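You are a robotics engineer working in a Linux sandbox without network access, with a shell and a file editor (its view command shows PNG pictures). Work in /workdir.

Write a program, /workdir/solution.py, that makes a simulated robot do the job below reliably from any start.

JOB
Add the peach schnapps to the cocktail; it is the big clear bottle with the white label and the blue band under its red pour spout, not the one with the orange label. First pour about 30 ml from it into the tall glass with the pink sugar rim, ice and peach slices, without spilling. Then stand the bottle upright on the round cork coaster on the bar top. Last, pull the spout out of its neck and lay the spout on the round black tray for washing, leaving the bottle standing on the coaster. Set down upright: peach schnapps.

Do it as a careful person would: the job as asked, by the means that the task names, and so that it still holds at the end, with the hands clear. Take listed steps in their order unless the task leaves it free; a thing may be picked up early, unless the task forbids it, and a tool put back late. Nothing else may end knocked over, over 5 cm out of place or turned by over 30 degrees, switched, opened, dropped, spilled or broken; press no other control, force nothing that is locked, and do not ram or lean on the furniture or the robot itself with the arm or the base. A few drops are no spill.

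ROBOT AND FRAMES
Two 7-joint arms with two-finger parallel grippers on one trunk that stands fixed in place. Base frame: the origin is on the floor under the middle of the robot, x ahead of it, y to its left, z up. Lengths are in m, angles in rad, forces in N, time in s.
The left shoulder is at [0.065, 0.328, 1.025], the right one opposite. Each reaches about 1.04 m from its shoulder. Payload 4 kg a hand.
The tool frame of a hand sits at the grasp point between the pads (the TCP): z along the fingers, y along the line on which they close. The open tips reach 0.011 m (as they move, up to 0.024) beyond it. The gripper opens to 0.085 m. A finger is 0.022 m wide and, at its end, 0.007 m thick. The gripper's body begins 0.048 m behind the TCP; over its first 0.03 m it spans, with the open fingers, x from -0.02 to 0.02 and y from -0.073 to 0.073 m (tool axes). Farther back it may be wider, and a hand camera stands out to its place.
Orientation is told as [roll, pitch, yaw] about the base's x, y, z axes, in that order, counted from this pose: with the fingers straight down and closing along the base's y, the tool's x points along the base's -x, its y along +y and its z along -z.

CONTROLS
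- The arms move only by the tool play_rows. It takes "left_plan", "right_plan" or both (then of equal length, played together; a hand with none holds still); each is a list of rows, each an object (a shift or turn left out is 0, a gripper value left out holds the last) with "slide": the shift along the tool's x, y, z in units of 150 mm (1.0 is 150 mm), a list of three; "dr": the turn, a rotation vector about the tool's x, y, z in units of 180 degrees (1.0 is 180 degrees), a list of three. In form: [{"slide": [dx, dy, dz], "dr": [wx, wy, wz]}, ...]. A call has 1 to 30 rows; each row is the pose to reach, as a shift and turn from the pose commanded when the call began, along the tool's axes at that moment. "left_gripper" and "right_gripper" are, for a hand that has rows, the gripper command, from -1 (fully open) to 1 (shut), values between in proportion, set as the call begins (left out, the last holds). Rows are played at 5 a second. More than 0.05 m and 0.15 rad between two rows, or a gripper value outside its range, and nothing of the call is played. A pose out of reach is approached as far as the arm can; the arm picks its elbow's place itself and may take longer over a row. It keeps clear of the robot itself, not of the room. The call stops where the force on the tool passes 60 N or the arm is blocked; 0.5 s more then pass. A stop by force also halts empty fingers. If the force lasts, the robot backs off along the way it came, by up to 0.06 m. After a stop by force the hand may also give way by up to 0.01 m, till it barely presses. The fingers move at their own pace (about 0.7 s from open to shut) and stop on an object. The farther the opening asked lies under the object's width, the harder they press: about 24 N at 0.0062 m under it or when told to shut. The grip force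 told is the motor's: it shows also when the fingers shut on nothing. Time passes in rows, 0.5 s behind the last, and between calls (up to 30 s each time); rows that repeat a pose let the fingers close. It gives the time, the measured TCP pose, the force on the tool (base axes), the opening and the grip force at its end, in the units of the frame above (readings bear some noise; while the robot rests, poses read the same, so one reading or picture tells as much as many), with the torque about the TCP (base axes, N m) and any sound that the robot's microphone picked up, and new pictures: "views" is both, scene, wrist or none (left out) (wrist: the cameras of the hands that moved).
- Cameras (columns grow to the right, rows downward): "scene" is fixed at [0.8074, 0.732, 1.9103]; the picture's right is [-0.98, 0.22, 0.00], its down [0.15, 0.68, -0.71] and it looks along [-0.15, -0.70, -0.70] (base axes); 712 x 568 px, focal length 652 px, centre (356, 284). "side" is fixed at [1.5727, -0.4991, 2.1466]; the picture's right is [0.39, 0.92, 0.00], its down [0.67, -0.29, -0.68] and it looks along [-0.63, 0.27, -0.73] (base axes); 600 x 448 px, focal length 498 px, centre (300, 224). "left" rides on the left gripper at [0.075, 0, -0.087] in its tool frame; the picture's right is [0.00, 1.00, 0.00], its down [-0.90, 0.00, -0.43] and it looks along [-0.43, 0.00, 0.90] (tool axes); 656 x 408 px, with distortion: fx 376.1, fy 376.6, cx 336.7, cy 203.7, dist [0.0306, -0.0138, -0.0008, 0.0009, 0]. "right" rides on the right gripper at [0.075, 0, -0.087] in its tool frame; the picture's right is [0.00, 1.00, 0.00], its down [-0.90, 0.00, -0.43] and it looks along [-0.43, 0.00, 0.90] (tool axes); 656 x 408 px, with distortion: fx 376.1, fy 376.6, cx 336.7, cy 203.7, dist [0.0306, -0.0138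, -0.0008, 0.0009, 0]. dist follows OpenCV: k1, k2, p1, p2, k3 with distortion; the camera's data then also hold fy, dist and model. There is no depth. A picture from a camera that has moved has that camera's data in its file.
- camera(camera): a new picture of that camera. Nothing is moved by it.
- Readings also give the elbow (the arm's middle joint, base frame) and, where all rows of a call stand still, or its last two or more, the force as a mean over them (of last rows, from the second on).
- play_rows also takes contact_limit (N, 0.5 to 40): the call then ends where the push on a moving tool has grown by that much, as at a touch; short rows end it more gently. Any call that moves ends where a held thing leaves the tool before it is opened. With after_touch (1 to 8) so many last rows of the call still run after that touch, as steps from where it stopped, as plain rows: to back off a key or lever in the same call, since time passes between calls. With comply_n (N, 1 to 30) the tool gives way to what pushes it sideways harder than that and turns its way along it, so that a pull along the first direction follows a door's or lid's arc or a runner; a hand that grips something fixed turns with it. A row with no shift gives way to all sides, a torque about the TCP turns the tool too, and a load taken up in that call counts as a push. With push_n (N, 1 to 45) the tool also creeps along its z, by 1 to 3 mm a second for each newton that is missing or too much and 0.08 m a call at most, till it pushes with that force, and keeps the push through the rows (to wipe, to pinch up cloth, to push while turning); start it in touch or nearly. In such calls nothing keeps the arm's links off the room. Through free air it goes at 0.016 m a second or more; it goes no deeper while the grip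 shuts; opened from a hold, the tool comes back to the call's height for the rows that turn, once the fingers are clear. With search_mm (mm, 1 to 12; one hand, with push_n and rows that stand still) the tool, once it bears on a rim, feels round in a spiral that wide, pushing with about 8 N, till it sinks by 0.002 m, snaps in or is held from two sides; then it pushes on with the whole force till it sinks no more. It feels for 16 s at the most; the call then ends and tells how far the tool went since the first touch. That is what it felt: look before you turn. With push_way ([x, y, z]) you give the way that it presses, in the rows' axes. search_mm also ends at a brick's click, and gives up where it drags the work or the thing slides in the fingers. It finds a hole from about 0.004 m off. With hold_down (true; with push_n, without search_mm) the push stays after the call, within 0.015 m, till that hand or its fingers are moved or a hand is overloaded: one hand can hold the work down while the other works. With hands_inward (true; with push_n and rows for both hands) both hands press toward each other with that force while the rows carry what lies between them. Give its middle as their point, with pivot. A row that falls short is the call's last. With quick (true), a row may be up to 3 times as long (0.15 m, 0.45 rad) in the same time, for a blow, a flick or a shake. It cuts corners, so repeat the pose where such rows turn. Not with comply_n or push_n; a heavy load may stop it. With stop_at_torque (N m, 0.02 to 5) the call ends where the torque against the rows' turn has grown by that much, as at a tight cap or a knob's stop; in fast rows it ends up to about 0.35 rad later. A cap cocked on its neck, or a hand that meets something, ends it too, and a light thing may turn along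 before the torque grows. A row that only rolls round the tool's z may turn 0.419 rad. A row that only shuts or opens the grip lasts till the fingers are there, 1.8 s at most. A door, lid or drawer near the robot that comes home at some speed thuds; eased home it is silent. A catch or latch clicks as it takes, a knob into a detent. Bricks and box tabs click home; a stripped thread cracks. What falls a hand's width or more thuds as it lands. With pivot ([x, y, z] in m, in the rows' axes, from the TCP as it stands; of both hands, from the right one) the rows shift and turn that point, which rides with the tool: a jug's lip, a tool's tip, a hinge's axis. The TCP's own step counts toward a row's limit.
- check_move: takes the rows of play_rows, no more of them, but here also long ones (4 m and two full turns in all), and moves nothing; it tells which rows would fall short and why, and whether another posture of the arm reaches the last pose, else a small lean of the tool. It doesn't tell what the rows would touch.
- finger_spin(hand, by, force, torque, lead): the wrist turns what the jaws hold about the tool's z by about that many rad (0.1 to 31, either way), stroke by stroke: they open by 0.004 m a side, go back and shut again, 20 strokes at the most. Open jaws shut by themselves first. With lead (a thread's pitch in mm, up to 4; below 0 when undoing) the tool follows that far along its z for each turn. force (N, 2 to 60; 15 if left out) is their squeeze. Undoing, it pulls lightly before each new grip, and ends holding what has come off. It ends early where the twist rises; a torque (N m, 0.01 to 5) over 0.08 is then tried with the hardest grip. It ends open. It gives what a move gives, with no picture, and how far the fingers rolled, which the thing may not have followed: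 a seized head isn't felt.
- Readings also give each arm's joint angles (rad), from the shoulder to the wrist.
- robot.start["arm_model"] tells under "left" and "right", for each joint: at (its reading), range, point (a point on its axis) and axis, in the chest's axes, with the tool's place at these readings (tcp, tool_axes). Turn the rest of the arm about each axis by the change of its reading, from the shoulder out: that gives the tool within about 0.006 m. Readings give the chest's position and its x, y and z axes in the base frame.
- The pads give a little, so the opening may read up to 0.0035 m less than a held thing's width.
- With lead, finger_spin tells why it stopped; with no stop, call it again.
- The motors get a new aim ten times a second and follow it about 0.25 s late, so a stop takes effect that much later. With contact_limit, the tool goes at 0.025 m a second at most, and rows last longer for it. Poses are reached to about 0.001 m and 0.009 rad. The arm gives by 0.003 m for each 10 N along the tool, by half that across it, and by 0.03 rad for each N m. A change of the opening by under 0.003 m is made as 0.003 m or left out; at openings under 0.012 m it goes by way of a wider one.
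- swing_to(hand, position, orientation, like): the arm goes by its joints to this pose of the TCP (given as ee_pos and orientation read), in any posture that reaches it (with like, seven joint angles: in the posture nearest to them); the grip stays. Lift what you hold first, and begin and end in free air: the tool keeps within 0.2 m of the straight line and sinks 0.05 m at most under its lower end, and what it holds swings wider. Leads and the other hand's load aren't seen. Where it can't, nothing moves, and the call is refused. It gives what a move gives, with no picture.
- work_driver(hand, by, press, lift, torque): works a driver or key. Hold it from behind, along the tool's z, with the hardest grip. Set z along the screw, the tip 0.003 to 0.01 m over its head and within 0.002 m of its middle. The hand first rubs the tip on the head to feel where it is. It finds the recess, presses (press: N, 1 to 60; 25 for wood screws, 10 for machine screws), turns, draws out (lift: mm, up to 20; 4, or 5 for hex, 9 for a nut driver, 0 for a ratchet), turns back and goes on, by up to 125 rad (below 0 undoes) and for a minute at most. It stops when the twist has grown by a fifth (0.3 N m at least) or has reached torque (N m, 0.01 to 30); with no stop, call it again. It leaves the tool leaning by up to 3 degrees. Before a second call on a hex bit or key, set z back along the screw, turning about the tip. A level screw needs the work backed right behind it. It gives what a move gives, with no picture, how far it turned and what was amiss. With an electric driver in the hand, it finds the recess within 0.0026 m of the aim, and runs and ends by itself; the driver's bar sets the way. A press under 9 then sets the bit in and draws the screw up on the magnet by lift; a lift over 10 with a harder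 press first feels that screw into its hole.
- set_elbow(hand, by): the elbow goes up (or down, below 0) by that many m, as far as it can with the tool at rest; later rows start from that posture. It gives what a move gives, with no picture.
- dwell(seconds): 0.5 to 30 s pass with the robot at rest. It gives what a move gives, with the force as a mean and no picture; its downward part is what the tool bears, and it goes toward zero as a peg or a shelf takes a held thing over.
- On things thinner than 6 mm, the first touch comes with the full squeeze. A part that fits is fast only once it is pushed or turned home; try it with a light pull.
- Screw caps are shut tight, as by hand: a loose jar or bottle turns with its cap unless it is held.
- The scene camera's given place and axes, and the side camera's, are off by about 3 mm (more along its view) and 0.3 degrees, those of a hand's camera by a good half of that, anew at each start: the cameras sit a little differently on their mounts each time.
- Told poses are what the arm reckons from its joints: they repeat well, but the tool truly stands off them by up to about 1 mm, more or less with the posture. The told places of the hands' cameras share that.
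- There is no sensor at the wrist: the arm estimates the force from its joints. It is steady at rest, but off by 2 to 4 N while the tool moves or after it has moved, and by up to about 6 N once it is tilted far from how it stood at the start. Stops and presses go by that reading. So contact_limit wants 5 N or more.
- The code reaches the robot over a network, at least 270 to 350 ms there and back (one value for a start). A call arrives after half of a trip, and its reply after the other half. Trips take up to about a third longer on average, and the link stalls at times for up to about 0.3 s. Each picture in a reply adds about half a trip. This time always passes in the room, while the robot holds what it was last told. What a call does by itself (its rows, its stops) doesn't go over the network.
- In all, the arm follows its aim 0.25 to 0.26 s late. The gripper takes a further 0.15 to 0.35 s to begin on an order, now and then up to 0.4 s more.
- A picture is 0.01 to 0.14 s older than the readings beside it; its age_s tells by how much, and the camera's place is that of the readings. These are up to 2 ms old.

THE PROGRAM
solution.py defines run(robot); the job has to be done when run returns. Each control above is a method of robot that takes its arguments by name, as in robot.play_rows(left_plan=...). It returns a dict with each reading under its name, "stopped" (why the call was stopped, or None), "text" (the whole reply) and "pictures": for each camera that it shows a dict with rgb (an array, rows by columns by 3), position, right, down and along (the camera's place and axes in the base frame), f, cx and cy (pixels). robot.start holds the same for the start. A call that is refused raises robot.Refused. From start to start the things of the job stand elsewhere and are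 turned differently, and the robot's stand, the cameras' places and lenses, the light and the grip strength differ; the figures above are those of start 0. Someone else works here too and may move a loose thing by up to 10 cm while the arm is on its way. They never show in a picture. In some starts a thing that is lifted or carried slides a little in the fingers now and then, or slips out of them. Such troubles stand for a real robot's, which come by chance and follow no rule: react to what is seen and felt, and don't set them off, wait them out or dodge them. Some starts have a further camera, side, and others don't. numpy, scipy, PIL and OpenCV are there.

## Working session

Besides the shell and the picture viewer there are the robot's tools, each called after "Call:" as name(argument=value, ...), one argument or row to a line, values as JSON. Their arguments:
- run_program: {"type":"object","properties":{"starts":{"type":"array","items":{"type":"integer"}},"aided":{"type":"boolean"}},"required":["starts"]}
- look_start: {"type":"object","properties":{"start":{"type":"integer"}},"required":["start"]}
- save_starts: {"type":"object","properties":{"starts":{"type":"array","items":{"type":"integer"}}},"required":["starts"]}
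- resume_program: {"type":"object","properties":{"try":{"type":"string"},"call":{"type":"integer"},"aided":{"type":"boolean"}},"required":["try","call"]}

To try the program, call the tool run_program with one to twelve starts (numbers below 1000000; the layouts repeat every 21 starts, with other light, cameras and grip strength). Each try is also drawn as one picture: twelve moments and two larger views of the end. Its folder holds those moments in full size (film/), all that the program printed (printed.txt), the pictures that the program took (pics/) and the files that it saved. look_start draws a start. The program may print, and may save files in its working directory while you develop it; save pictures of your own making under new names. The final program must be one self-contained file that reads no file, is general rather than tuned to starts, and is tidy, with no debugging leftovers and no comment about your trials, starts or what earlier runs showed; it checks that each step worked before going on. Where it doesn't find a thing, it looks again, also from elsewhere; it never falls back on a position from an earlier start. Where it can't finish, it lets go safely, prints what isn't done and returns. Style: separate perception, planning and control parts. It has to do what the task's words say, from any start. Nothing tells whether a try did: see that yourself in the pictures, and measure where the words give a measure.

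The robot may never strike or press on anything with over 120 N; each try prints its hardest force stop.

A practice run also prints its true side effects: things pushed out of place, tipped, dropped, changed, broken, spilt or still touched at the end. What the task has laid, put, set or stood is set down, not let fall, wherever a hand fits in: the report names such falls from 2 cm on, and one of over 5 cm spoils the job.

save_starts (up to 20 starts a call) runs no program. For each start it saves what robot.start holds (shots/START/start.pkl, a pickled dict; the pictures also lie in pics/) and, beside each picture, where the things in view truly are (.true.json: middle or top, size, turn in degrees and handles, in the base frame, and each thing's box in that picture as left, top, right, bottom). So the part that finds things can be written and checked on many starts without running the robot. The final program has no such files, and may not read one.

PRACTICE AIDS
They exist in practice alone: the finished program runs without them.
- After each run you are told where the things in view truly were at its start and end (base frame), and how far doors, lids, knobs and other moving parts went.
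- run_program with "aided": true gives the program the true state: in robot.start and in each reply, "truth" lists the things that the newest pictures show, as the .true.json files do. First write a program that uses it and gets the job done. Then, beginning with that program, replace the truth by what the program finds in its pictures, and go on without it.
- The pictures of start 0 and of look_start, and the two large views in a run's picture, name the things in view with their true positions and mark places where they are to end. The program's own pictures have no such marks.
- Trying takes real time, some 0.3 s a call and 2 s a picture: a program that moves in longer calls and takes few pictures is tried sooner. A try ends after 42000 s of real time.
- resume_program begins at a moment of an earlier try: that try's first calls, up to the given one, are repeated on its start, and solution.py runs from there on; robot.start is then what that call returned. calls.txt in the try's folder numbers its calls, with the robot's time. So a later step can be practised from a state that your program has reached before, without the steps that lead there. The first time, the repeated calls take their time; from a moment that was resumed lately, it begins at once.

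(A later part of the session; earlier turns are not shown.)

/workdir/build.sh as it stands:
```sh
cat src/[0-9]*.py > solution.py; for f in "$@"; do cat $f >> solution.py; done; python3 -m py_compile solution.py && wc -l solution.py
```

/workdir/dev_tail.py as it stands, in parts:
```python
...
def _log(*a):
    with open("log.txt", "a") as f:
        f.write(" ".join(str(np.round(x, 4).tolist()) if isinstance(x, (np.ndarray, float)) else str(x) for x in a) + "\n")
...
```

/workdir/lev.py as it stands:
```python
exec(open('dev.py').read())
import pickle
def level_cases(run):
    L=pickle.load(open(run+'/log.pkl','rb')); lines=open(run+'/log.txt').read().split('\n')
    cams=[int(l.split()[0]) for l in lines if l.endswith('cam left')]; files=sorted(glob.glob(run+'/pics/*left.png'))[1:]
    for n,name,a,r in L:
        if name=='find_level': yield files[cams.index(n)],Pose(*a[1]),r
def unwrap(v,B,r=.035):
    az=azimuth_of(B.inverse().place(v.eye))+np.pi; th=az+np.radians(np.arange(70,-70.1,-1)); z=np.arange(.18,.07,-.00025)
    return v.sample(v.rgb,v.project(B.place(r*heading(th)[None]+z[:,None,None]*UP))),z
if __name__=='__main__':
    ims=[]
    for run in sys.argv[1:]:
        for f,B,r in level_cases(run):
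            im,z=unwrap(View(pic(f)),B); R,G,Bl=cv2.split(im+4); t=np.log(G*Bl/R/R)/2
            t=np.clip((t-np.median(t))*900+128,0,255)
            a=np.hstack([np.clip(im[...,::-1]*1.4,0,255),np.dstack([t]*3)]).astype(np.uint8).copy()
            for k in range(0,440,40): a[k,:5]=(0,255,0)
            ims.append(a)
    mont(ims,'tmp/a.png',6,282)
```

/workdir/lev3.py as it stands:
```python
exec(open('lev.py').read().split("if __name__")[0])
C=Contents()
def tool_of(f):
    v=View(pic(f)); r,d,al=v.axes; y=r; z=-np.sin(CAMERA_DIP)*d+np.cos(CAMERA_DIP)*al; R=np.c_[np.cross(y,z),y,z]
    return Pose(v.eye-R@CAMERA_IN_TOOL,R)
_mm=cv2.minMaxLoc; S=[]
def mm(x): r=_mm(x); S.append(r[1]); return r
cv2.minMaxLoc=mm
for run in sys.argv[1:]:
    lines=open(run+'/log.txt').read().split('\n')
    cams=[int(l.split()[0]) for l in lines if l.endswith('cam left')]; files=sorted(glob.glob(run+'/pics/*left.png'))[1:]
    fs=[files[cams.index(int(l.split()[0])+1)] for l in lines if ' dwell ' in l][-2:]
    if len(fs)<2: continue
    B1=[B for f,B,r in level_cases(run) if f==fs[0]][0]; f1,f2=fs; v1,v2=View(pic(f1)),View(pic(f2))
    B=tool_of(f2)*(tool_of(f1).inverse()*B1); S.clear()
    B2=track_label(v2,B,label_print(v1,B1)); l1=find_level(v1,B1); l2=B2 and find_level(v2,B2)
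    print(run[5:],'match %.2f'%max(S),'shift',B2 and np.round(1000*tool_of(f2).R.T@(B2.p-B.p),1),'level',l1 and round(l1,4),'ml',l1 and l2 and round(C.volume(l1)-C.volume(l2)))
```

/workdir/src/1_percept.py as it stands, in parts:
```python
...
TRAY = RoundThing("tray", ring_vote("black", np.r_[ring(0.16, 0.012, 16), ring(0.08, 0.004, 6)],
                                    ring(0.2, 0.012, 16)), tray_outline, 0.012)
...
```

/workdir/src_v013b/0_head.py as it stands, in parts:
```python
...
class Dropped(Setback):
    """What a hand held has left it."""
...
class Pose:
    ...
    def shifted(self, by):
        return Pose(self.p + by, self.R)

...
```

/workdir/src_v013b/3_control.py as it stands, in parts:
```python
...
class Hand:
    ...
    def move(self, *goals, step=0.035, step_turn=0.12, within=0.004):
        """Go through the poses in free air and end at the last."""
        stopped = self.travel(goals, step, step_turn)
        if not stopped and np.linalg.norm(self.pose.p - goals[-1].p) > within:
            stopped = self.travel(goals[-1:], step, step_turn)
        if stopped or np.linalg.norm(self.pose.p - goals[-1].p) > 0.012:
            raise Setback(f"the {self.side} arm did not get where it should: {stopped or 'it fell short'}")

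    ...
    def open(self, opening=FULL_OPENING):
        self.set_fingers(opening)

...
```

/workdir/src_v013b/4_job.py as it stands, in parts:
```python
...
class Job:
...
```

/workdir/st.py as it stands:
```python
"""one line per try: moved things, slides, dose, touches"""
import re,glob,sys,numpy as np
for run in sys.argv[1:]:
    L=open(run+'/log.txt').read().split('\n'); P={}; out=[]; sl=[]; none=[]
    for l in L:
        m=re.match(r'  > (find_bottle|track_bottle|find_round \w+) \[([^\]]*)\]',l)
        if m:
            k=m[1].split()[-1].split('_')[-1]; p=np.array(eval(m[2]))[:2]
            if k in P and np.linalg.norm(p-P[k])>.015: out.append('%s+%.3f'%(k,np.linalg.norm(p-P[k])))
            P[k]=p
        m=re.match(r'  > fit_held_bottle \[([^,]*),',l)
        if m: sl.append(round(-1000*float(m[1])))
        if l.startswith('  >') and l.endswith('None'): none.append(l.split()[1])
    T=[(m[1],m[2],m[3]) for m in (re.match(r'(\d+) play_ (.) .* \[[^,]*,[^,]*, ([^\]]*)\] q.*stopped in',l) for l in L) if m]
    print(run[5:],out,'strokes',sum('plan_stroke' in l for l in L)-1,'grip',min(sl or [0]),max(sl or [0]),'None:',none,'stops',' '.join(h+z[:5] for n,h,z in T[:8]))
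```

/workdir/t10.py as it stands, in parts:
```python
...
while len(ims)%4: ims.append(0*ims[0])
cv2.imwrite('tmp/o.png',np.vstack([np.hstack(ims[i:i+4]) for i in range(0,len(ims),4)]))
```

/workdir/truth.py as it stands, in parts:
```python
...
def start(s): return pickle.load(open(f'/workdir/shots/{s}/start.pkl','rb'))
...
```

```bash
cd /workdir; python3 st.py runs/014_start* | cut -c1-260; python3 lev3.py runs/014_start* | cut -c1-200; ls runs/014_start76/film
```

```text
014_start63 [] strokes 1 grip 119 122 None: [] stops l1.075 l1.075 r0.977 r0.977
014_start72 [] strokes 2 grip 123 125 None: [] stops l1.075 l1.075 r0.976 r0.976
014_start75 [] strokes 0 grip 122 123 None: [] stops l1.073 l1.073 r0.974 r0.974
014_start76 [] strokes 2 grip 121 136 None: ['track_label'] stops l1.088 l1.088 r0.974 r0.974
014_start78 [] strokes 0 grip 122 123 None: [] stops l1.075 l1.075 r0.978 r0.977
014_start80 [] strokes 1 grip 121 125 None: [] stops l1.075 l1.075 r0.975 r0.975
014_start81 [] strokes 0 grip 125 127 None: [] stops l1.075 l1.075 r0.972 r0.973
014_start82 [] strokes 2 grip 120 123 None: [] stops l1.072 l1.073 r0.971 r0.971
014_start83 [] strokes 0 grip 119 150 None: [] stops l1.096 l1.096 l1.074 l1.075 r0.975 r0.975
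014_start97 [] strokes 2 grip 119 122 None: [] stops l1.072 l1.072 r0.977 r0.977
014_start63 match 0.94 shift [0. 0. 0.] level 0.1315 ml 40
014_start72 match 0.97 shift [0. 0. 0.] level 0.1405 ml 27
014_start75 match 0.97 shift [0. 0. 0.] level 0.1297 ml 36
014_start76 match 0.42 shift None level 0.1332 ml None
014_start78 match 0.93 shift [0. 0. 0.] level 0.116 ml 33
014_start80 match 0.82 shift [ 1.3 -0.4 -2.6] level 0.144 ml 26
014_start81 match 0.97 shift [0. 0. 0.] level 0.1472 ml 31
014_start82 match 0.97 shift [0. 0. 0.] level 0.1525 ml 30
014_start83 match 0.91 shift [ 1.  0. -0.] level 0.1317 ml 31
014_start97 match 0.96 shift [0. 0. 0.] level 0.1552 ml 33
00_0s.png
01_17s.png
02_43s.png
03_56s.png
04_70s.png
05_88s.png
06_108s.png
07_125s.png
08_140s.png
09_159s.png
10_189s.png
11_206s.png
```

View /workdir/runs/014_start76/film.png

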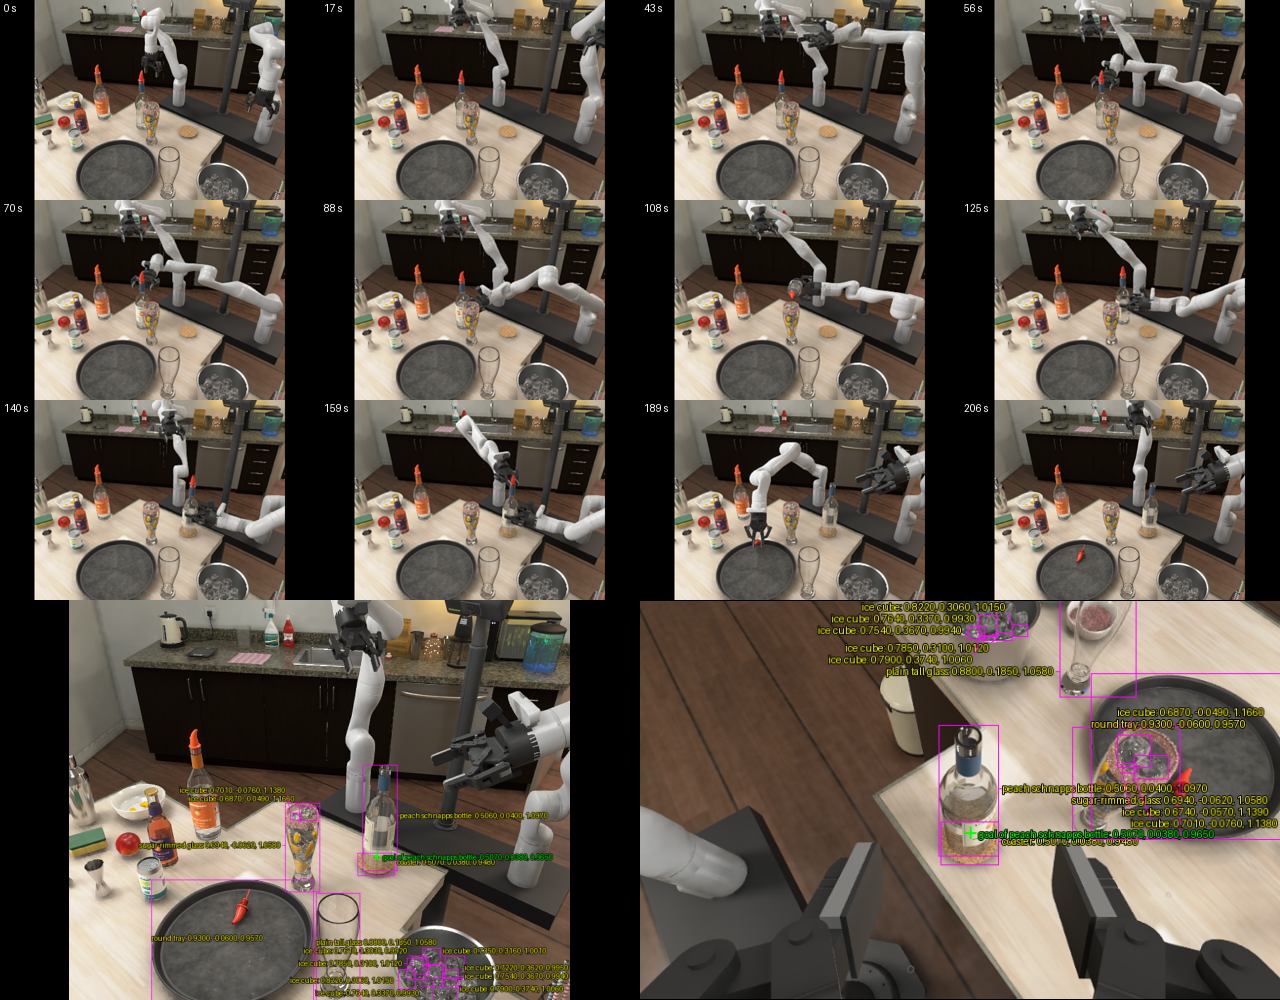

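```bash
cd /workdir && cat > endm.py <<'E'
import sys,glob,cv2,numpy as np
ims=[]
for r in sys.argv[1:]:
    im=cv2.imread(sorted(glob.glob(r+'/film/*.png'))[-1]); h,w=im.shape[:2]
    im=cv2.resize(im[int(.27*h):,int(.12*w):int(.92*w)],(400,290),interpolation=cv2.INTER_AREA); cv2.putText(im,r.split('start')[1],(5,22),0,.8,(0,255,255),2); ims.append(im)
while len(ims)%4: ims.append(0*ims[0])
cv2.imwrite('tmp/o.png',np.vstack([np.hstack(ims[i:i+4]) for i in range(0,len(ims),4)]))
E
python3 endm.py runs/014_start*; cat x2.py; cat > m_drop.py <<'E'

# ---- development: let the pulled spout go once, to practise picking it up
_lay = Job.lay_spout
_once = []
def _drop(self):
    if _once:
        return _lay(self)
    _once.append(1)
    rg = np.random.default_rng(int(self.link.robot.start["left_ee_pos"][0] * 1e5) + int(self.bottle.p[0] * 1e5))
    p = self.right.pose
    share = rg.choice([0.0, 0.25, 0.4])
    self.right.move(p.shifted(share * (self.places[TRAY] - self.bottle.p) * [1, 1, 0]))
    _log("DROP share", share)
    self.right.open()
    self.right.held_width = None
    raise Dropped("let go on purpose")
Job.lay_spout = _drop
E
bash build.sh dev_tail.py m_drop.py
```

```text
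_pose=Pour.pose
Pour.pose=lambda self,t:_pose(self,t).shifted(-0.11*min(t/READY_TILT,1)*heading(self.azimuth+np.pi/2)+0.0*UP)
_tf=Contents.tilts_for
def _t(self,v,d):
    r=_tf(self,v,d); print('vol %.0f top %.1f'%(v,np.degrees(r.max()))); return r
Contents.tilts_for=_t
_fl=find_level
def find_level(*a):
    r=_fl(*a); print('level',r); return r or 0.13
def run(robot):
    job=Job(robot)
    try:
        job.survey(); job.pour_dose()
    except Setback as e: print('SETBACK',e)
1719 solution.py
```

View /workdir/tmp/o.png

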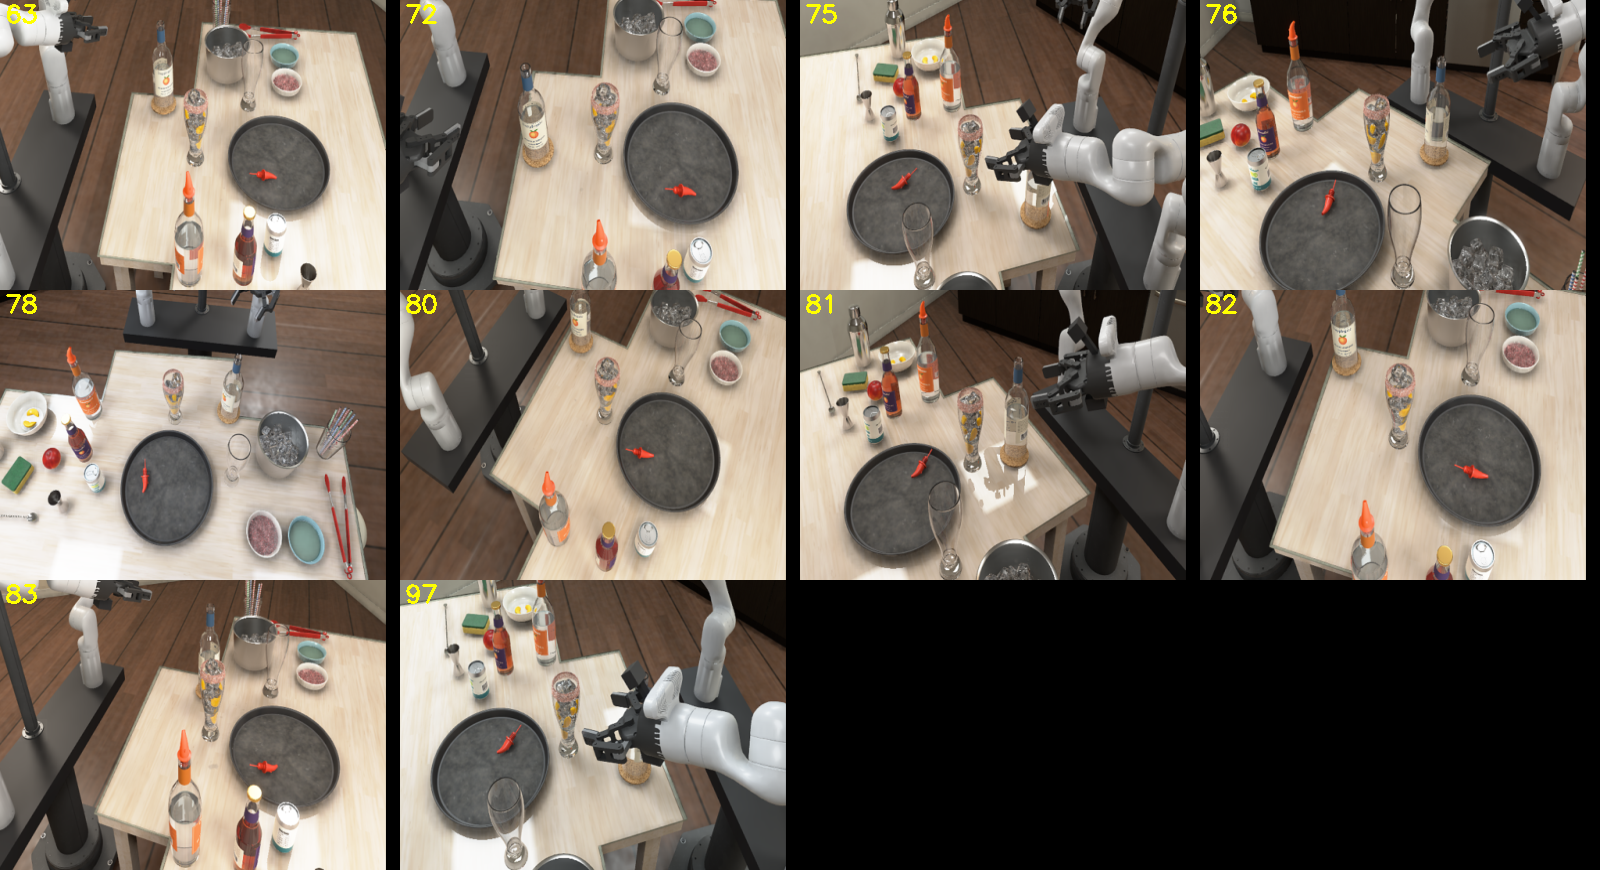

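Call:
run_program(
  starts=[2,3,4,10,14],
)

```text
start 2: the program ran to its end; ended at 205 s after 127 calls; force stops 0; side effects: none; picture: runs/015_start2/film.png
truly, at the start (base frame, m): peach schnapps bottle middle [0.507, -0.093, 1.091], turned 80.0 degrees; sugar-rimmed glass middle [0.744, 0.038, 1.058], turned 90.0 degrees; coaster middle [0.617, 0.168, 0.948], turned -1.0 degrees; round tray middle [1.033, 0.016, 0.957], turned -93.0 degrees; pour spout middle [0.507, -0.093, 1.252], turned 80.0 degrees; peach vodka bottle middle [0.76, -0.318, 1.088], turned 114.0 degrees; pour spout middle [0.76, -0.318, 1.246], turned 114.0 degrees; ice cube middle [0.772, 0.462, 0.995], turned 94.0 degrees
truly, at the end (base frame, m): peach schnapps bottle middle [0.62, 0.17, 1.097], turned 45.0 degrees; sugar-rimmed glass middle [0.744, 0.038, 1.058], turned 90.0 degrees; coaster middle [0.618, 0.168, 0.948], turned -1.0 degrees; round tray middle [1.033, 0.016, 0.957], turned -93.0 degrees; pour spout middle [0.76, -0.318, 1.246], turned 114.0 degrees; twist-off cap middle [0.915, -0.305, 1.171], turned 120.0 degrees; ice cube middle [0.737, 0.051, 1.166], turned 97.0 degrees; peach vodka bottle middle [0.76, -0.318, 1.088], turned 114.0 degrees; ice cube middle [0.751, 0.024, 1.138], turned 88.0 degrees; ice cube middle [0.724, 0.043, 1.139], turned 84.0 degrees; ice cube middle [0.754, 0.053, 1.138], turned 84.0 degrees; peach bellini bottle middle [0.915, -0.305, 1.058], turned 120.0 degrees
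truly, parts that move: scored flap turns from 0 (shut) to 80 (open) degrees: 0 at the start, 0 to 0 on the way, 0 at the end; ring pull turns from 0 (shut) to 85 (open) degrees: -0 at the start, -0 to -0 on the way, -0 at the end
The level has sunk by about 33 ml.
Setback: let go on purpose.
Setback: there is no free way to the lying spout.
Setback: there is no free way to the lying spout.
Setback: there is no free way to the lying spout.
Setback: there is no free way to the lying spout.
Setback: there is no free way to the lying spout.
Setback: there is no free way to the lying spout.
Setback: there is no free way to the lying spout.
Not done: laying the spout on the tray.

start 3: the program ran to its end; ended at 241 s after 167 calls; force stops 0; side effects: none; picture: runs/015_start3/film.png
truly, at the start (base frame, m): peach schnapps bottle middle [0.608, -0.294, 1.091], turned -77.0 degrees; sugar-rimmed glass middle [0.694, -0.062, 1.058], turned 90.0 degrees; coaster middle [0.522, -0.071, 0.948], turned 134.0 degrees; round tray middle [1.003, -0.068, 0.957], turned 5.0 degrees; pour spout middle [0.608, -0.294, 1.252], turned -77.0 degrees; peach vodka bottle middle [0.71, -0.418, 1.088], turned 114.0 degrees; pour spout middle [0.71, -0.418, 1.246], turned 114.0 degrees; ice cube middle [0.722, 0.362, 0.995], turned 94.0 degrees; ice cube middle [0.741, 0.401, 0.993], turned 103.0 degrees; ice cube middle [0.754, 0.367, 0.994], turned -135.0 degrees; ice cube middle [0.674, -0.057, 1.14], turned 84.0 degrees; ice cube middle [0.764, 0.337, 0.993], turned 106.0 degrees; paper straw middle [0.722, 0.549, 1.053], turned -165.0 degrees; paper straw middle [0.728, 0.538, 1.053], turned -132.0 degrees; ice cube middle [0.701, -0.076, 1.139],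 turned 88.0 degrees; ice cube middle [0.687, -0.049, 1.166], turned 97.0 degrees
truly, at the end (base frame, m): peach schnapps bottle middle [0.518, -0.074, 1.097], turned 13.0 degrees; sugar-rimmed glass middle [0.694, -0.062, 1.058], turned 90.0 degrees; coaster middle [0.52, -0.072, 0.948], turned 134.0 degrees; round tray middle [1.003, -0.068, 0.957], turned 5.0 degrees; pour spout middle [0.517, -0.073, 1.257], turned 7.0 degrees; ice cube middle [0.687, -0.049, 1.166], turned 97.0 degrees; ice cube middle [0.674, -0.057, 1.14], turned 84.0 degrees; pour spout middle [0.71, -0.418, 1.246], turned 114.0 degrees; ice cube middle [0.704, -0.047, 1.138], turned 84.0 degrees; ice cube middle [0.701, -0.076, 1.138], turned 88.0 degrees
truly, parts that move: scored flap turns from 0 (shut) to 80 (open) degrees: 0 at the start, 0 to 0 on the way, 0 at the end; ring pull turns from 0 (shut) to 85 (open) degrees: -0 at the start, -0 to -0 on the way, -0 at the end
The level has sunk by about 30 ml.
Setback: let go on purpose.
Setback: the loose spout is not to be seen.
Setback: the loose spout is not to be seen.
Setback: the loose spout is not to be seen.
Setback: the loose spout is not to be seen.
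Setback: the loose spout is not to be seen.
Setback: the loose spout is not to be seen.
Setback: the loose spout is not to be seen.
Not done: laying the spout on the tray.

start 4: the program ran to its end; ended at 418 s after 240 calls; force stops 0; side effects: none; picture: runs/015_start4/film.png
truly, at the start (base frame, m): peach schnapps bottle middle [0.534, -0.259, 1.091], turned -31.0 degrees; sugar-rimmed glass middle [0.694, -0.012, 1.058], turned 90.0 degrees; coaster middle [0.464, 0.142, 0.948], turned 123.0 degrees; round tray middle [0.93, -0.01, 0.957], turned 90.0 degrees; pour spout middle [0.534, -0.259, 1.252], turned -31.0 degrees; peach vodka bottle middle [0.71, -0.368, 1.088], turned 114.0 degrees; pour spout middle [0.71, -0.368, 1.246], turned 114.0 degrees; ice cube middle [0.722, 0.412, 0.995], turned 94.0 degrees; ice cube middle [0.741, 0.451, 0.993], turned 103.0 degrees; ice cube middle [0.754, 0.417, 0.994], turned -135.0 degrees; ice cube middle [0.764, 0.387, 0.993], turned 106.0 degrees; ice cube middle [0.785, 0.36, 1.012], turned 84.0 degrees; ice cube middle [0.775, 0.446, 0.989], turned 149.0 degrees; ice bucket middle [0.785, 0.41, 1.005], turned 90.0 degrees; paper straw middle [0.728, 0.588, 1.053], turned -132.0 degrees; ice cube middle [0.79, 0.424, 1.006], turned 156.0 degrees
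truly, at the end (base frame, m): peach schnapps bottle middle [0.463, 0.143, 1.097], turned 32.0 degrees; sugar-rimmed glass middle [0.694, -0.012, 1.058], turned 90.0 degrees; coaster middle [0.464, 0.142, 0.948], turned 123.0 degrees; round tray middle [0.93, -0.01, 0.957], turned 90.0 degrees; pour spout middle [0.463, 0.143, 1.259], turned 31.0 degrees; ice cube middle [0.687, 0.001, 1.166], turned 97.0 degrees; ice cube middle [0.674, -0.007, 1.14], turned 84.0 degrees; ice cube middle [0.704, 0.003, 1.138], turned 84.0 degrees; ice cube middle [0.701, -0.026, 1.138], turned 88.0 degrees
truly, parts that move: scored flap turns from 0 (shut) to 80 (open) degrees: 0 at the start, 0 to 0 on the way, 0 at the end; ring pull turns from 0 (shut) to 85 (open) degrees: -0 at the start, -0 to -0 on the way, -0 at the end
The level has sunk by about 31 ml.
Setback: let go on purpose.
Setback: the fingers did not close on the lying spout.
Setback: the fingers did not close on the lying spout.
Setback: the fingers did not close on the lying spout.
Setback: the fingers did not close on the lying spout.
Setback: the fingers did not close on the lying spout.
Setback: the fingers did not close on the lying spout.
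Setback: the fingers did not close on the lying spout.
Not done: laying the spout on the tray.

start 10: the program ran to its end; ended at 260 s after 159 calls; force stops 0; side effects: none; picture: runs/015_start10/film.png
truly, at the start (base frame, m): peach schnapps bottle middle [0.462, -0.226, 1.091], turned -14.0 degrees; sugar-rimmed glass middle [0.644, 0.038, 1.058], turned 90.0 degrees; coaster middle [0.473, 0.018, 0.948], turned 109.0 degrees; round tray middle [0.965, 0.045, 0.957], turned 86.0 degrees; pour spout middle [0.462, -0.226, 1.252], turned -14.0 degrees; peach vodka bottle middle [0.66, -0.318, 1.088], turned 114.0 degrees; pour spout middle [0.66, -0.318, 1.246], turned 114.0 degrees; ice cube middle [0.691, 0.501, 0.993], turned 103.0 degrees; ice cube middle [0.637, 0.051, 1.166], turned 97.0 degrees; ice bucket middle [0.735, 0.46, 1.005], turned 90.0 degrees; ice cube middle [0.651, 0.024, 1.139], turned 88.0 degrees; peach slice middle [0.698, -0.57, 0.958], turned -90.0 degrees; paper straw middle [0.678, 0.638, 1.053], turned -132.0 degrees; twist-off cap middle [0.815, -0.305, 1.171], turned 120.0 degrees; peach bowl middle [0.72, -0.57, 0.973], turned 90.0 degrees
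truly, at the end (base frame, m): peach schnapps bottle middle [0.469, 0.017, 1.097], turned -4.0 degrees; sugar-rimmed glass middle [0.644, 0.038, 1.058], turned 90.0 degrees; coaster middle [0.473, 0.017, 0.948], turned 109.0 degrees; round tray middle [0.965, 0.045, 0.957], turned 86.0 degrees; pour spout middle [0.66, -0.318, 1.246], turned 114.0 degrees; twist-off cap middle [0.815, -0.305, 1.171], turned 120.0 degrees; pour spout middle [0.681, 0.031, 1.187], turned -25.0 degrees; ice cube middle [0.637, 0.051, 1.166], turned 97.0 degrees; peach vodka bottle middle [0.66, -0.318, 1.088], turned 114.0 degrees; ice cube middle [0.651, 0.024, 1.138], turned 88.0 degrees; peach bellini bottle middle [0.815, -0.305, 1.058], turned 120.0 degrees; scored flap middle [0.9, -0.212, 1.04], turned to 0.0 degrees (shut 0.0, open 80.0); ring pull middle [0.908, -0.233, 1.042], turned to -0.0 degrees (shut 0.0, open 85.0)
truly, parts that move: scored flap turns from 0 (shut) to 80 (open) degrees: 0 at the start, 0 to 0 on the way, 0 at the end; ring pull turns from 0 (shut) to 85 (open) degrees: -0 at the start, -0 to -0 on the way, -0 at the end
The level has sunk by about 36 ml.
Setback: let go on purpose.
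Setback: the fingers did not close on the lying spout.
Setback: the right arm did not get where it should: it fell short.
Setback: the right arm did not get where it should: it fell short.
Setback: the right arm did not get where it should: it fell short.
Setback: the right arm did not get where it should: it fell short.
Setback: the right arm did not get where it should: it fell short.
Setback: the right arm did not get where it should: it fell short.
Setback: the right arm did not get where it should: it fell short.
Setback: the right arm did not get where it should: it fell short.
Setback: the right arm did not get where it should: it fell short.
Setback: the right arm did not get where it should: it fell short.
Setback: the right arm did not get where it should: it fell short.
Setback: the right arm did not get where it should: it fell short.
Setback: the right arm did not get where it should: it fell short.
Setback: the right arm did not get where it should: it fell short.
Not done: laying the spout on the tray.

start 14: the program ran to its end; ended at 391 s after 210 calls; force stops 0; side effects: none; picture: runs/015_start14/film.png
truly, at the start (base frame, m): peach schnapps bottle middle [0.46, -0.145, 1.091], turned 43.0 degrees; sugar-rimmed glass middle [0.644, -0.012, 1.058], turned 90.0 degrees; coaster middle [0.473, 0.054, 0.948], turned -60.0 degrees; round tray middle [0.88, -0.01, 0.957], turned 90.0 degrees; pour spout middle [0.46, -0.145, 1.252], turned 43.0 degrees; peach vodka bottle middle [0.66, -0.368, 1.088], turned 114.0 degrees; pour spout middle [0.66, -0.368, 1.246], turned 114.0 degrees; ice cube middle [0.672, 0.412, 0.995], turned 94.0 degrees; ice cube middle [0.691, 0.451, 0.993], turned 103.0 degrees; ice cube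 middle [0.704, 0.417, 0.994], turned -135.0 degrees; ice cube middle [0.714, 0.387, 0.993], turned 106.0 degrees; ice cube middle [0.735, 0.36, 1.012], turned 84.0 degrees; ice cube middle [0.725, 0.446, 0.989], turned 149.0 degrees; ice bucket middle [0.735, 0.41, 1.005], turned 90.0 degrees; ice cube middle [0.74, 0.424, 1.006], turned 156.0 degrees; paper straw middle [0.678, 0.588, 1.053], turned -132.0 degrees
truly, at the end (base frame, m): peach schnapps bottle middle [0.474, 0.058, 1.097], turned -7.0 degrees; sugar-rimmed glass middle [0.644, -0.012, 1.058], turned 90.0 degrees; coaster middle [0.473, 0.054, 0.948], turned -60.0 degrees; round tray middle [0.88, -0.01, 0.957], turned 90.0 degrees; pour spout middle [0.474, 0.058, 1.259], turned -2.0 degrees; ice cube middle [0.637, 0.001, 1.166], turned 97.0 degrees; ice cube middle [0.624, -0.007, 1.139], turned 84.0 degrees; ice cube middle [0.654, 0.003, 1.138], turned 85.0 degrees; ice cube middle [0.651, -0.026, 1.138], turned 88.0 degrees; ice cube middle [0.685, 0.366, 1.001], turned 48.0 degrees; ice cube middle [0.735, 0.36, 1.012], turned 84.0 degrees; ice cube middle [0.672, 0.412, 0.995], turned 94.0 degrees; plain tall glass middle [0.83, 0.235, 1.058], turned 90.0 degrees
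truly, parts that move: scored flap turns from 0 (shut) to 80 (open) degrees: 0 at the start, 0 to 0 on the way, 0 at the end; ring pull turns from 0 (shut) to 85 (open) degrees: -0 at the start, -0 to -0 on the way, -0 at the end
The level has sunk by about 30 ml.
Setback: let go on purpose.
Setback: the fingers did not close on the lying spout.
Setback: the right arm did not get where it should: it fell short.
Setback: the fingers did not close on the lying spout.
Setback: the right arm did not get where it should: it fell short.
Setback: the fingers did not close on the lying spout.
Setback: the right arm did not get where it should: it fell short.
Setback: the right arm did not get where it should: stopped in row 3 (right hand): the held thing left the tool; the commanded pose is now the measured one.
Setback: the right fingers have closed on nothing.
Setback: the loose spout is not where it was.
Setback: there is no free way to the lying spout.
Setback: there is no free way to the lying spout.
Not done: laying the spout on the tray.
```

```bash
cd /workdir && python3 endm.py runs/015_start*; for s in 2 3 4 10 14; do echo "== $s"; grep -A60 DROP runs/015_start$s/log.txt | grep -E "DROP|lying|thud|SOUND" | head -6 | cut -c1-150; done
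```

```text
== 2
DROP share 0.4
77 play_ r 4 t 149.0 [0.7847, 0.1047, 1.3289] q [-0.05, 0.91, -1.01, 0.82, -0.61, 0.47, 1.32] e 1.2879 F [1.3, -0.9, -1.6] o 0.0853 0.0   SOUND -0.354
heard: thud
  > find_lying_spout None
  > find_lying_spout [0.8819, 0.071, 0.9586] -180
  > find_lying_spout [0.8944, 0.0879, 0.9586] 102
== 3
DROP share 0.0
  > find_lying_spout None
  > find_lying_spout None
  > find_lying_spout None
  > find_lying_spout None
  > find_lying_spout None
== 4
DROP share 0.0
  > find_lying_spout None
  > find_lying_spout [0.3105, -0.034, 0.9569] 53
  > find_lying_spout None
  > find_lying_spout [0.31, -0.0337, 0.9569] 53
  > find_lying_spout None
== 10
DROP share 0.4
88 play_ r 4 t 166.2 [0.6667, 0.0283, 1.3264] q [-0.48, 0.94, -1.53, 1.28, -0.29, 0.41, 1.22] e 1.278 F [-0.2, 1.0, 1.6] o 0.0853 0.0   SOUND , -0.494
heard: thud
  > find_lying_spout None
  > find_lying_spout [0.6102, -0.2147, 0.9574] 112
  > find_lying_spout None
== 14
DROP share 0.0
  > find_lying_spout None
  > find_lying_spout [0.3985, -0.1456, 0.9564] 90
  > find_lying_spout None
  > find_lying_spout [0.3985, -0.1452, 0.9564] 91
  > find_lying_spout None
```

View /workdir/tmp/o.png

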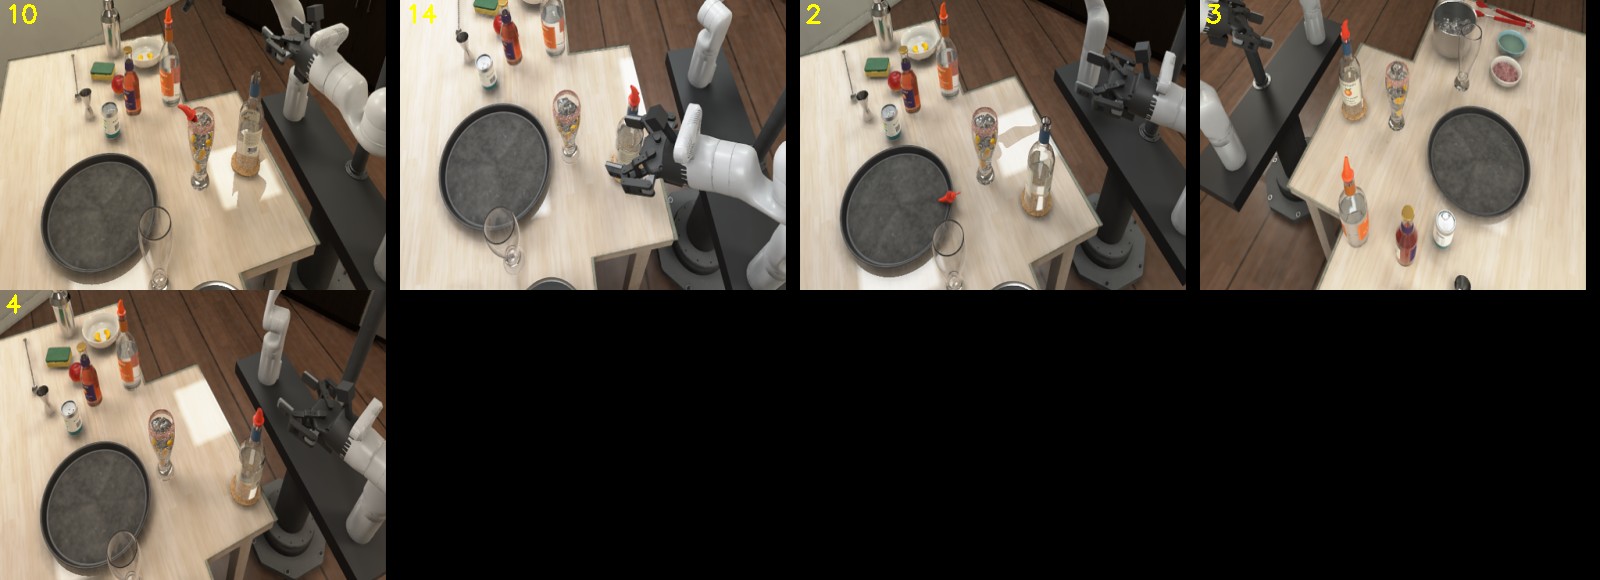

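```bash
cd /workdir && grep -A200 DROP runs/015_start10/log.txt | grep -v "cam \|^heard" | sed -n 8,32p | cut -c1-210; echo; grep -A200 DROP runs/015_start14/log.txt | grep -v "cam \|^heard" | sed -n 8,30p | cut -c1-210
```

```text
91 play_ l 4 t 171.2 [0.4568, 0.0929, 1.074] q [-0.9, 0.97, -1.09, 2.16, 1.83, -0.78, -0.45] e 1.267 F [-0.4, -0.1, 2.1] o 0.0847 0.0   
92 play_ l 11 t 174.4 [0.4575, 0.0934, 1.4064] q [-1.24, 0.35, -1.43, 1.57, 1.9, -1.19, -1.52] e 1.4219 F [-0.9, 0.6, -0.7] o 0.0847 0.0   
  > find_lying_spout None
  > find_lying_spout [0.6102, -0.2147, 0.9574] 112
97 play_ r 11 t 179.5 [0.4831, -0.3974, 1.3645] q [-1.39, 0.52, -1.51, 0.89, -0.18, 1.67, 0.93] e 1.3919 F [-0.5, 0.3, 2.4] o 0.0853 0.1   
  > find_lying_spout None
  > find_lying_spout [0.6101, -0.2145, 0.9574] 112
101 swing r 0 t 192.7 [0.5354, -0.1562, 1.406] q [0.83, 0.36, -0.16, 0.74, -1.97, -1.82, 1.96] e 1.4182 F [-3.1, 1.3, -0.2] o 0.0853 0.1  [0.85, 0.37, -0.11, 0.74, -1.99, -1.82, 1.98] 
102 play_ r 1 t 193.8 [0.5355, -0.1556, 1.4064] q [0.83, 0.38, -0.15, 0.72, -1.97, -1.84, 1.98] e 1.417 F [-3.6, 1.2, 0.7] o 0.0853 0.0   
103 play_ r 4 t 196.1 [0.5353, -0.1558, 1.4067] q [0.83, 0.38, -0.15, 0.72, -1.97, -1.84, 1.97] e 1.417 F [-3.5, 0.4, 0.7] o 0.06 0.1   
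104 play_ r 11 t 199.1 [0.5735, -0.1875, 1.0446] q [0.4, 0.4, -0.22, 1.5, -2.5, -1.15, 1.65] e 1.4123 F [-3.2, -0.4, 0.5] o 0.06 0.1   
  > find_lying_spout None
  > find_lying_spout [0.6101, -0.2141, 0.9574] 112
108 play_ r 7 t 202.9 [0.6109, -0.2137, 0.9808] q [0.35, 0.5, -0.16, 1.56, -2.46, -0.96, 1.64] e 1.3939 F [-1.8, -0.8, 0.0] o 0.06 0.2   
109 play_ r 3 t 204.3 [0.61, -0.2141, 0.9672] q [0.36, 0.52, -0.15, 1.58, -2.44, -0.94, 1.61] e 1.391 F [-1.6, -0.8, 0.1] o 0.06 0.1   
110 play_ r 4 t 206.7 [0.609, -0.2154, 0.9698] q [0.36, 0.51, -0.15, 1.58, -2.44, -0.94, 1.6] e 1.392 F [-3.0, -2.9, 4.9] o 0.0 20.7   
111 play_ r 4 t 209.6 [0.6091, -0.2155, 0.9698] q [0.36, 0.51, -0.15, 1.58, -2.44, -0.95, 1.61] e 1.392 F [-1.0, -1.9, -0.3] o 0.0853 0.0   
112 play_ r 4 t 211.2 [0.6091, -0.2155, 0.9697] q [0.36, 0.51, -0.15, 1.58, -2.44, -0.95, 1.61] e 1.392 F [-1.1, -1.9, -0.3] o 0.0853 0.0   
113 play_ r 14 t 214.8 [0.6095, -0.2149, 1.3153] q [0.44, 0.66, -0.18, 0.12, -2.44, -2.06, 2.34] e 1.3569 F [-1.9, -0.9, -0.2] o 0.0853 0.1   
114 play_ r 3 t 215.9 [0.6096, -0.2147, 1.3162] q [0.45, 0.67, -0.17, 0.09, -2.44, -2.07, 2.35] e 1.3549 F [-2.8, -1.3, -0.8] o 0.0853 0.0   
  > find_lying_spout [0.8502, -0.342, 0.9574] 174
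117 play_ r 4 t 217.9 [0.6095, -0.2151, 1.3172] q [0.44, 0.67, -0.18, 0.09, -2.44, -2.07, 2.35] e 1.356 F [-3.2, 0.1, -0.8] o 0.0853 0.0   
118 play_ r 3 t 218.9 [0.6093, -0.2147, 1.3182] q [0.45, 0.67, -0.18, 0.09, -2.44, -2.07, 2.35] e 1.356 F [-2.9, -0.2, -0.7] o 0.0853 0.2   
119 play_ r 4 t 220.6 [0.6093, -0.2147, 1.3183] q [0.45, 0.67, -0.18, 0.09, -2.44, -2.07, 2.35] e 1.356 F [-2.5, -0.2, -0.3] o 0.0853 0.1   
120 play_ r 4 t 221.6 [0.6089, -0.2159, 1.3188] q [0.44, 0.66, -0.18, 0.09, -2.44, -2.07, 2.35] e 1.3569 F [-2.0, -0.7, -0.7] o 0.0853 0.0   

  > find_lying_spout [0.3985, -0.1456, 0.9564] 90
79 play_ r 10 t 160.7 [0.2714, -0.3288, 1.3612] q [-2.22, 0.67, -2.44, 1.36, -0.16, 1.63, 0.7] e 1.3568 F [3.0, 1.6, -1.5] o 0.0847 0.2   
  > find_lying_spout None
  > find_lying_spout [0.3985, -0.1452, 0.9564] 91
83 swing r 0 t 166.8 [0.3996, -0.2402, 1.4055] q [-1.09, 0.64, -1.8, 0.88, -0.23, 1.77, 0.92] e 1.3651 F [0.9, 0.7, -0.9] o 0.0847 0.1  [-1.09, 0.64, -1.8, 0.89, -0.23, 1.77, 0.93] 
84 play_ r 1 t 168.0 [0.4004, -0.2401, 1.4053] q [-1.1, 0.65, -1.8, 0.9, -0.24, 1.76, 0.93] e 1.3651 F [1.9, 2.1, 0.2] o 0.0847 0.1   
85 play_ r 4 t 170.3 [0.4005, -0.2403, 1.4053] q [-1.1, 0.65, -1.8, 0.9, -0.24, 1.76, 0.93] e 1.3651 F [2.0, 2.1, 0.2] o 0.06 0.0   
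86 play_ r 11 t 173.5 [0.3997, -0.1905, 1.0435] q [-1.07, 0.57, -1.55, 1.84, 0.11, 1.06, 1.14] e 1.3809 F [2.6, 1.0, -0.3] o 0.06 0.0   
  > find_lying_spout None
  > find_lying_spout [0.398, -0.1454, 0.9564] 91
90 play_ r 7 t 177.6 [0.398, -0.1459, 0.9797] q [-0.85, 0.61, -1.39, 1.97, 0.16, 0.82, 1.06] e 1.3741 F [2.5, 0.4, 1.3] o 0.06 0.0   
91 play_ r 3 t 179.1 [0.3984, -0.1454, 0.9666] q [-0.83, 0.62, -1.36, 2.0, 0.18, 0.77, 1.06] e 1.371 F [0.6, -0.3, 4.2] o 0.06 0.1   
92 play_ r 4 t 182.1 [0.3991, -0.1462, 0.9713] q [-0.83, 0.61, -1.36, 1.98, 0.17, 0.79, 1.06] e 1.374 F [2.3, 1.2, 2.7] o 0.0035 0.3 stopped in row 4 (right hand): the held thing left the tool; the commanded po
93 play_ r 4 t 184.9 [0.3984, -0.1456, 0.9709] q [-0.83, 0.61, -1.36, 1.98, 0.17, 0.79, 1.05] e 1.3743 F [2.7, -0.6, 0.0] o 0.0853 0.0   
94 play_ r 4 t 186.6 [0.3984, -0.1456, 0.9709] q [-0.83, 0.61, -1.36, 1.98, 0.17, 0.79, 1.05] e 1.3743 F [2.7, -0.6, 0.0] o 0.0853 0.1   
95 play_ r 14 t 190.3 [0.3971, -0.148, 1.3743] q [-0.41, 0.43, -1.42, 0.57, 0.13, 2.06, 0.77] e 1.4101 F [1.1, 1.5, 0.4] o 0.0853 0.1   
96 play_ r 1 t 192.1 [0.3976, -0.1489, 1.3838] q [-0.39, 0.35, -1.09, 0.56, -0.13, 2.05, 0.87] e 1.421 F [3.0, 0.4, -0.7] o 0.0853 0.0   
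  > find_lying_spout None
  > find_lying_spout [0.3986, -0.1455, 0.9564] 90
101 swing r 0 t 200.6 [0.2714, -0.3277, 1.3627] q [-2.31, 0.62, -2.4, 1.35, -0.24, 1.66, 0.79] e 1.3691 F [3.0, 1.2, 0.1] o 0.0853 0.1  [-1.99, 0.77, -2.56, 1.36, 0.07, 1.61, 0.46] 
102 set_e r 0 t 202.4 [0.2711, -0.3278, 1.3628] q [-2.03, 0.75, -2.54, 1.36, 0.02, 1.61, 0.5] e 1.3349 F [1.4, 2.3, -0.5] o 0.0853 0.0   
103 play_ r 1 t 203.5 [0.2711, -0.3276, 1.3614] q [-2.03, 0.75, -2.54, 1.36, 0.02, 1.61, 0.5] e 1.3349 F [1.6, 1.3, -0.4] o 0.0853 0.0   
104 play_ r 1 t 204.7 [0.2711, -0.3278, 1.3626] q [-2.03, 0.74, -2.54, 1.35, 0.03, 1.62, 0.5] e 1.3372 F [2.2, 1.8, 2.0] o 0.0853 0.1   
```

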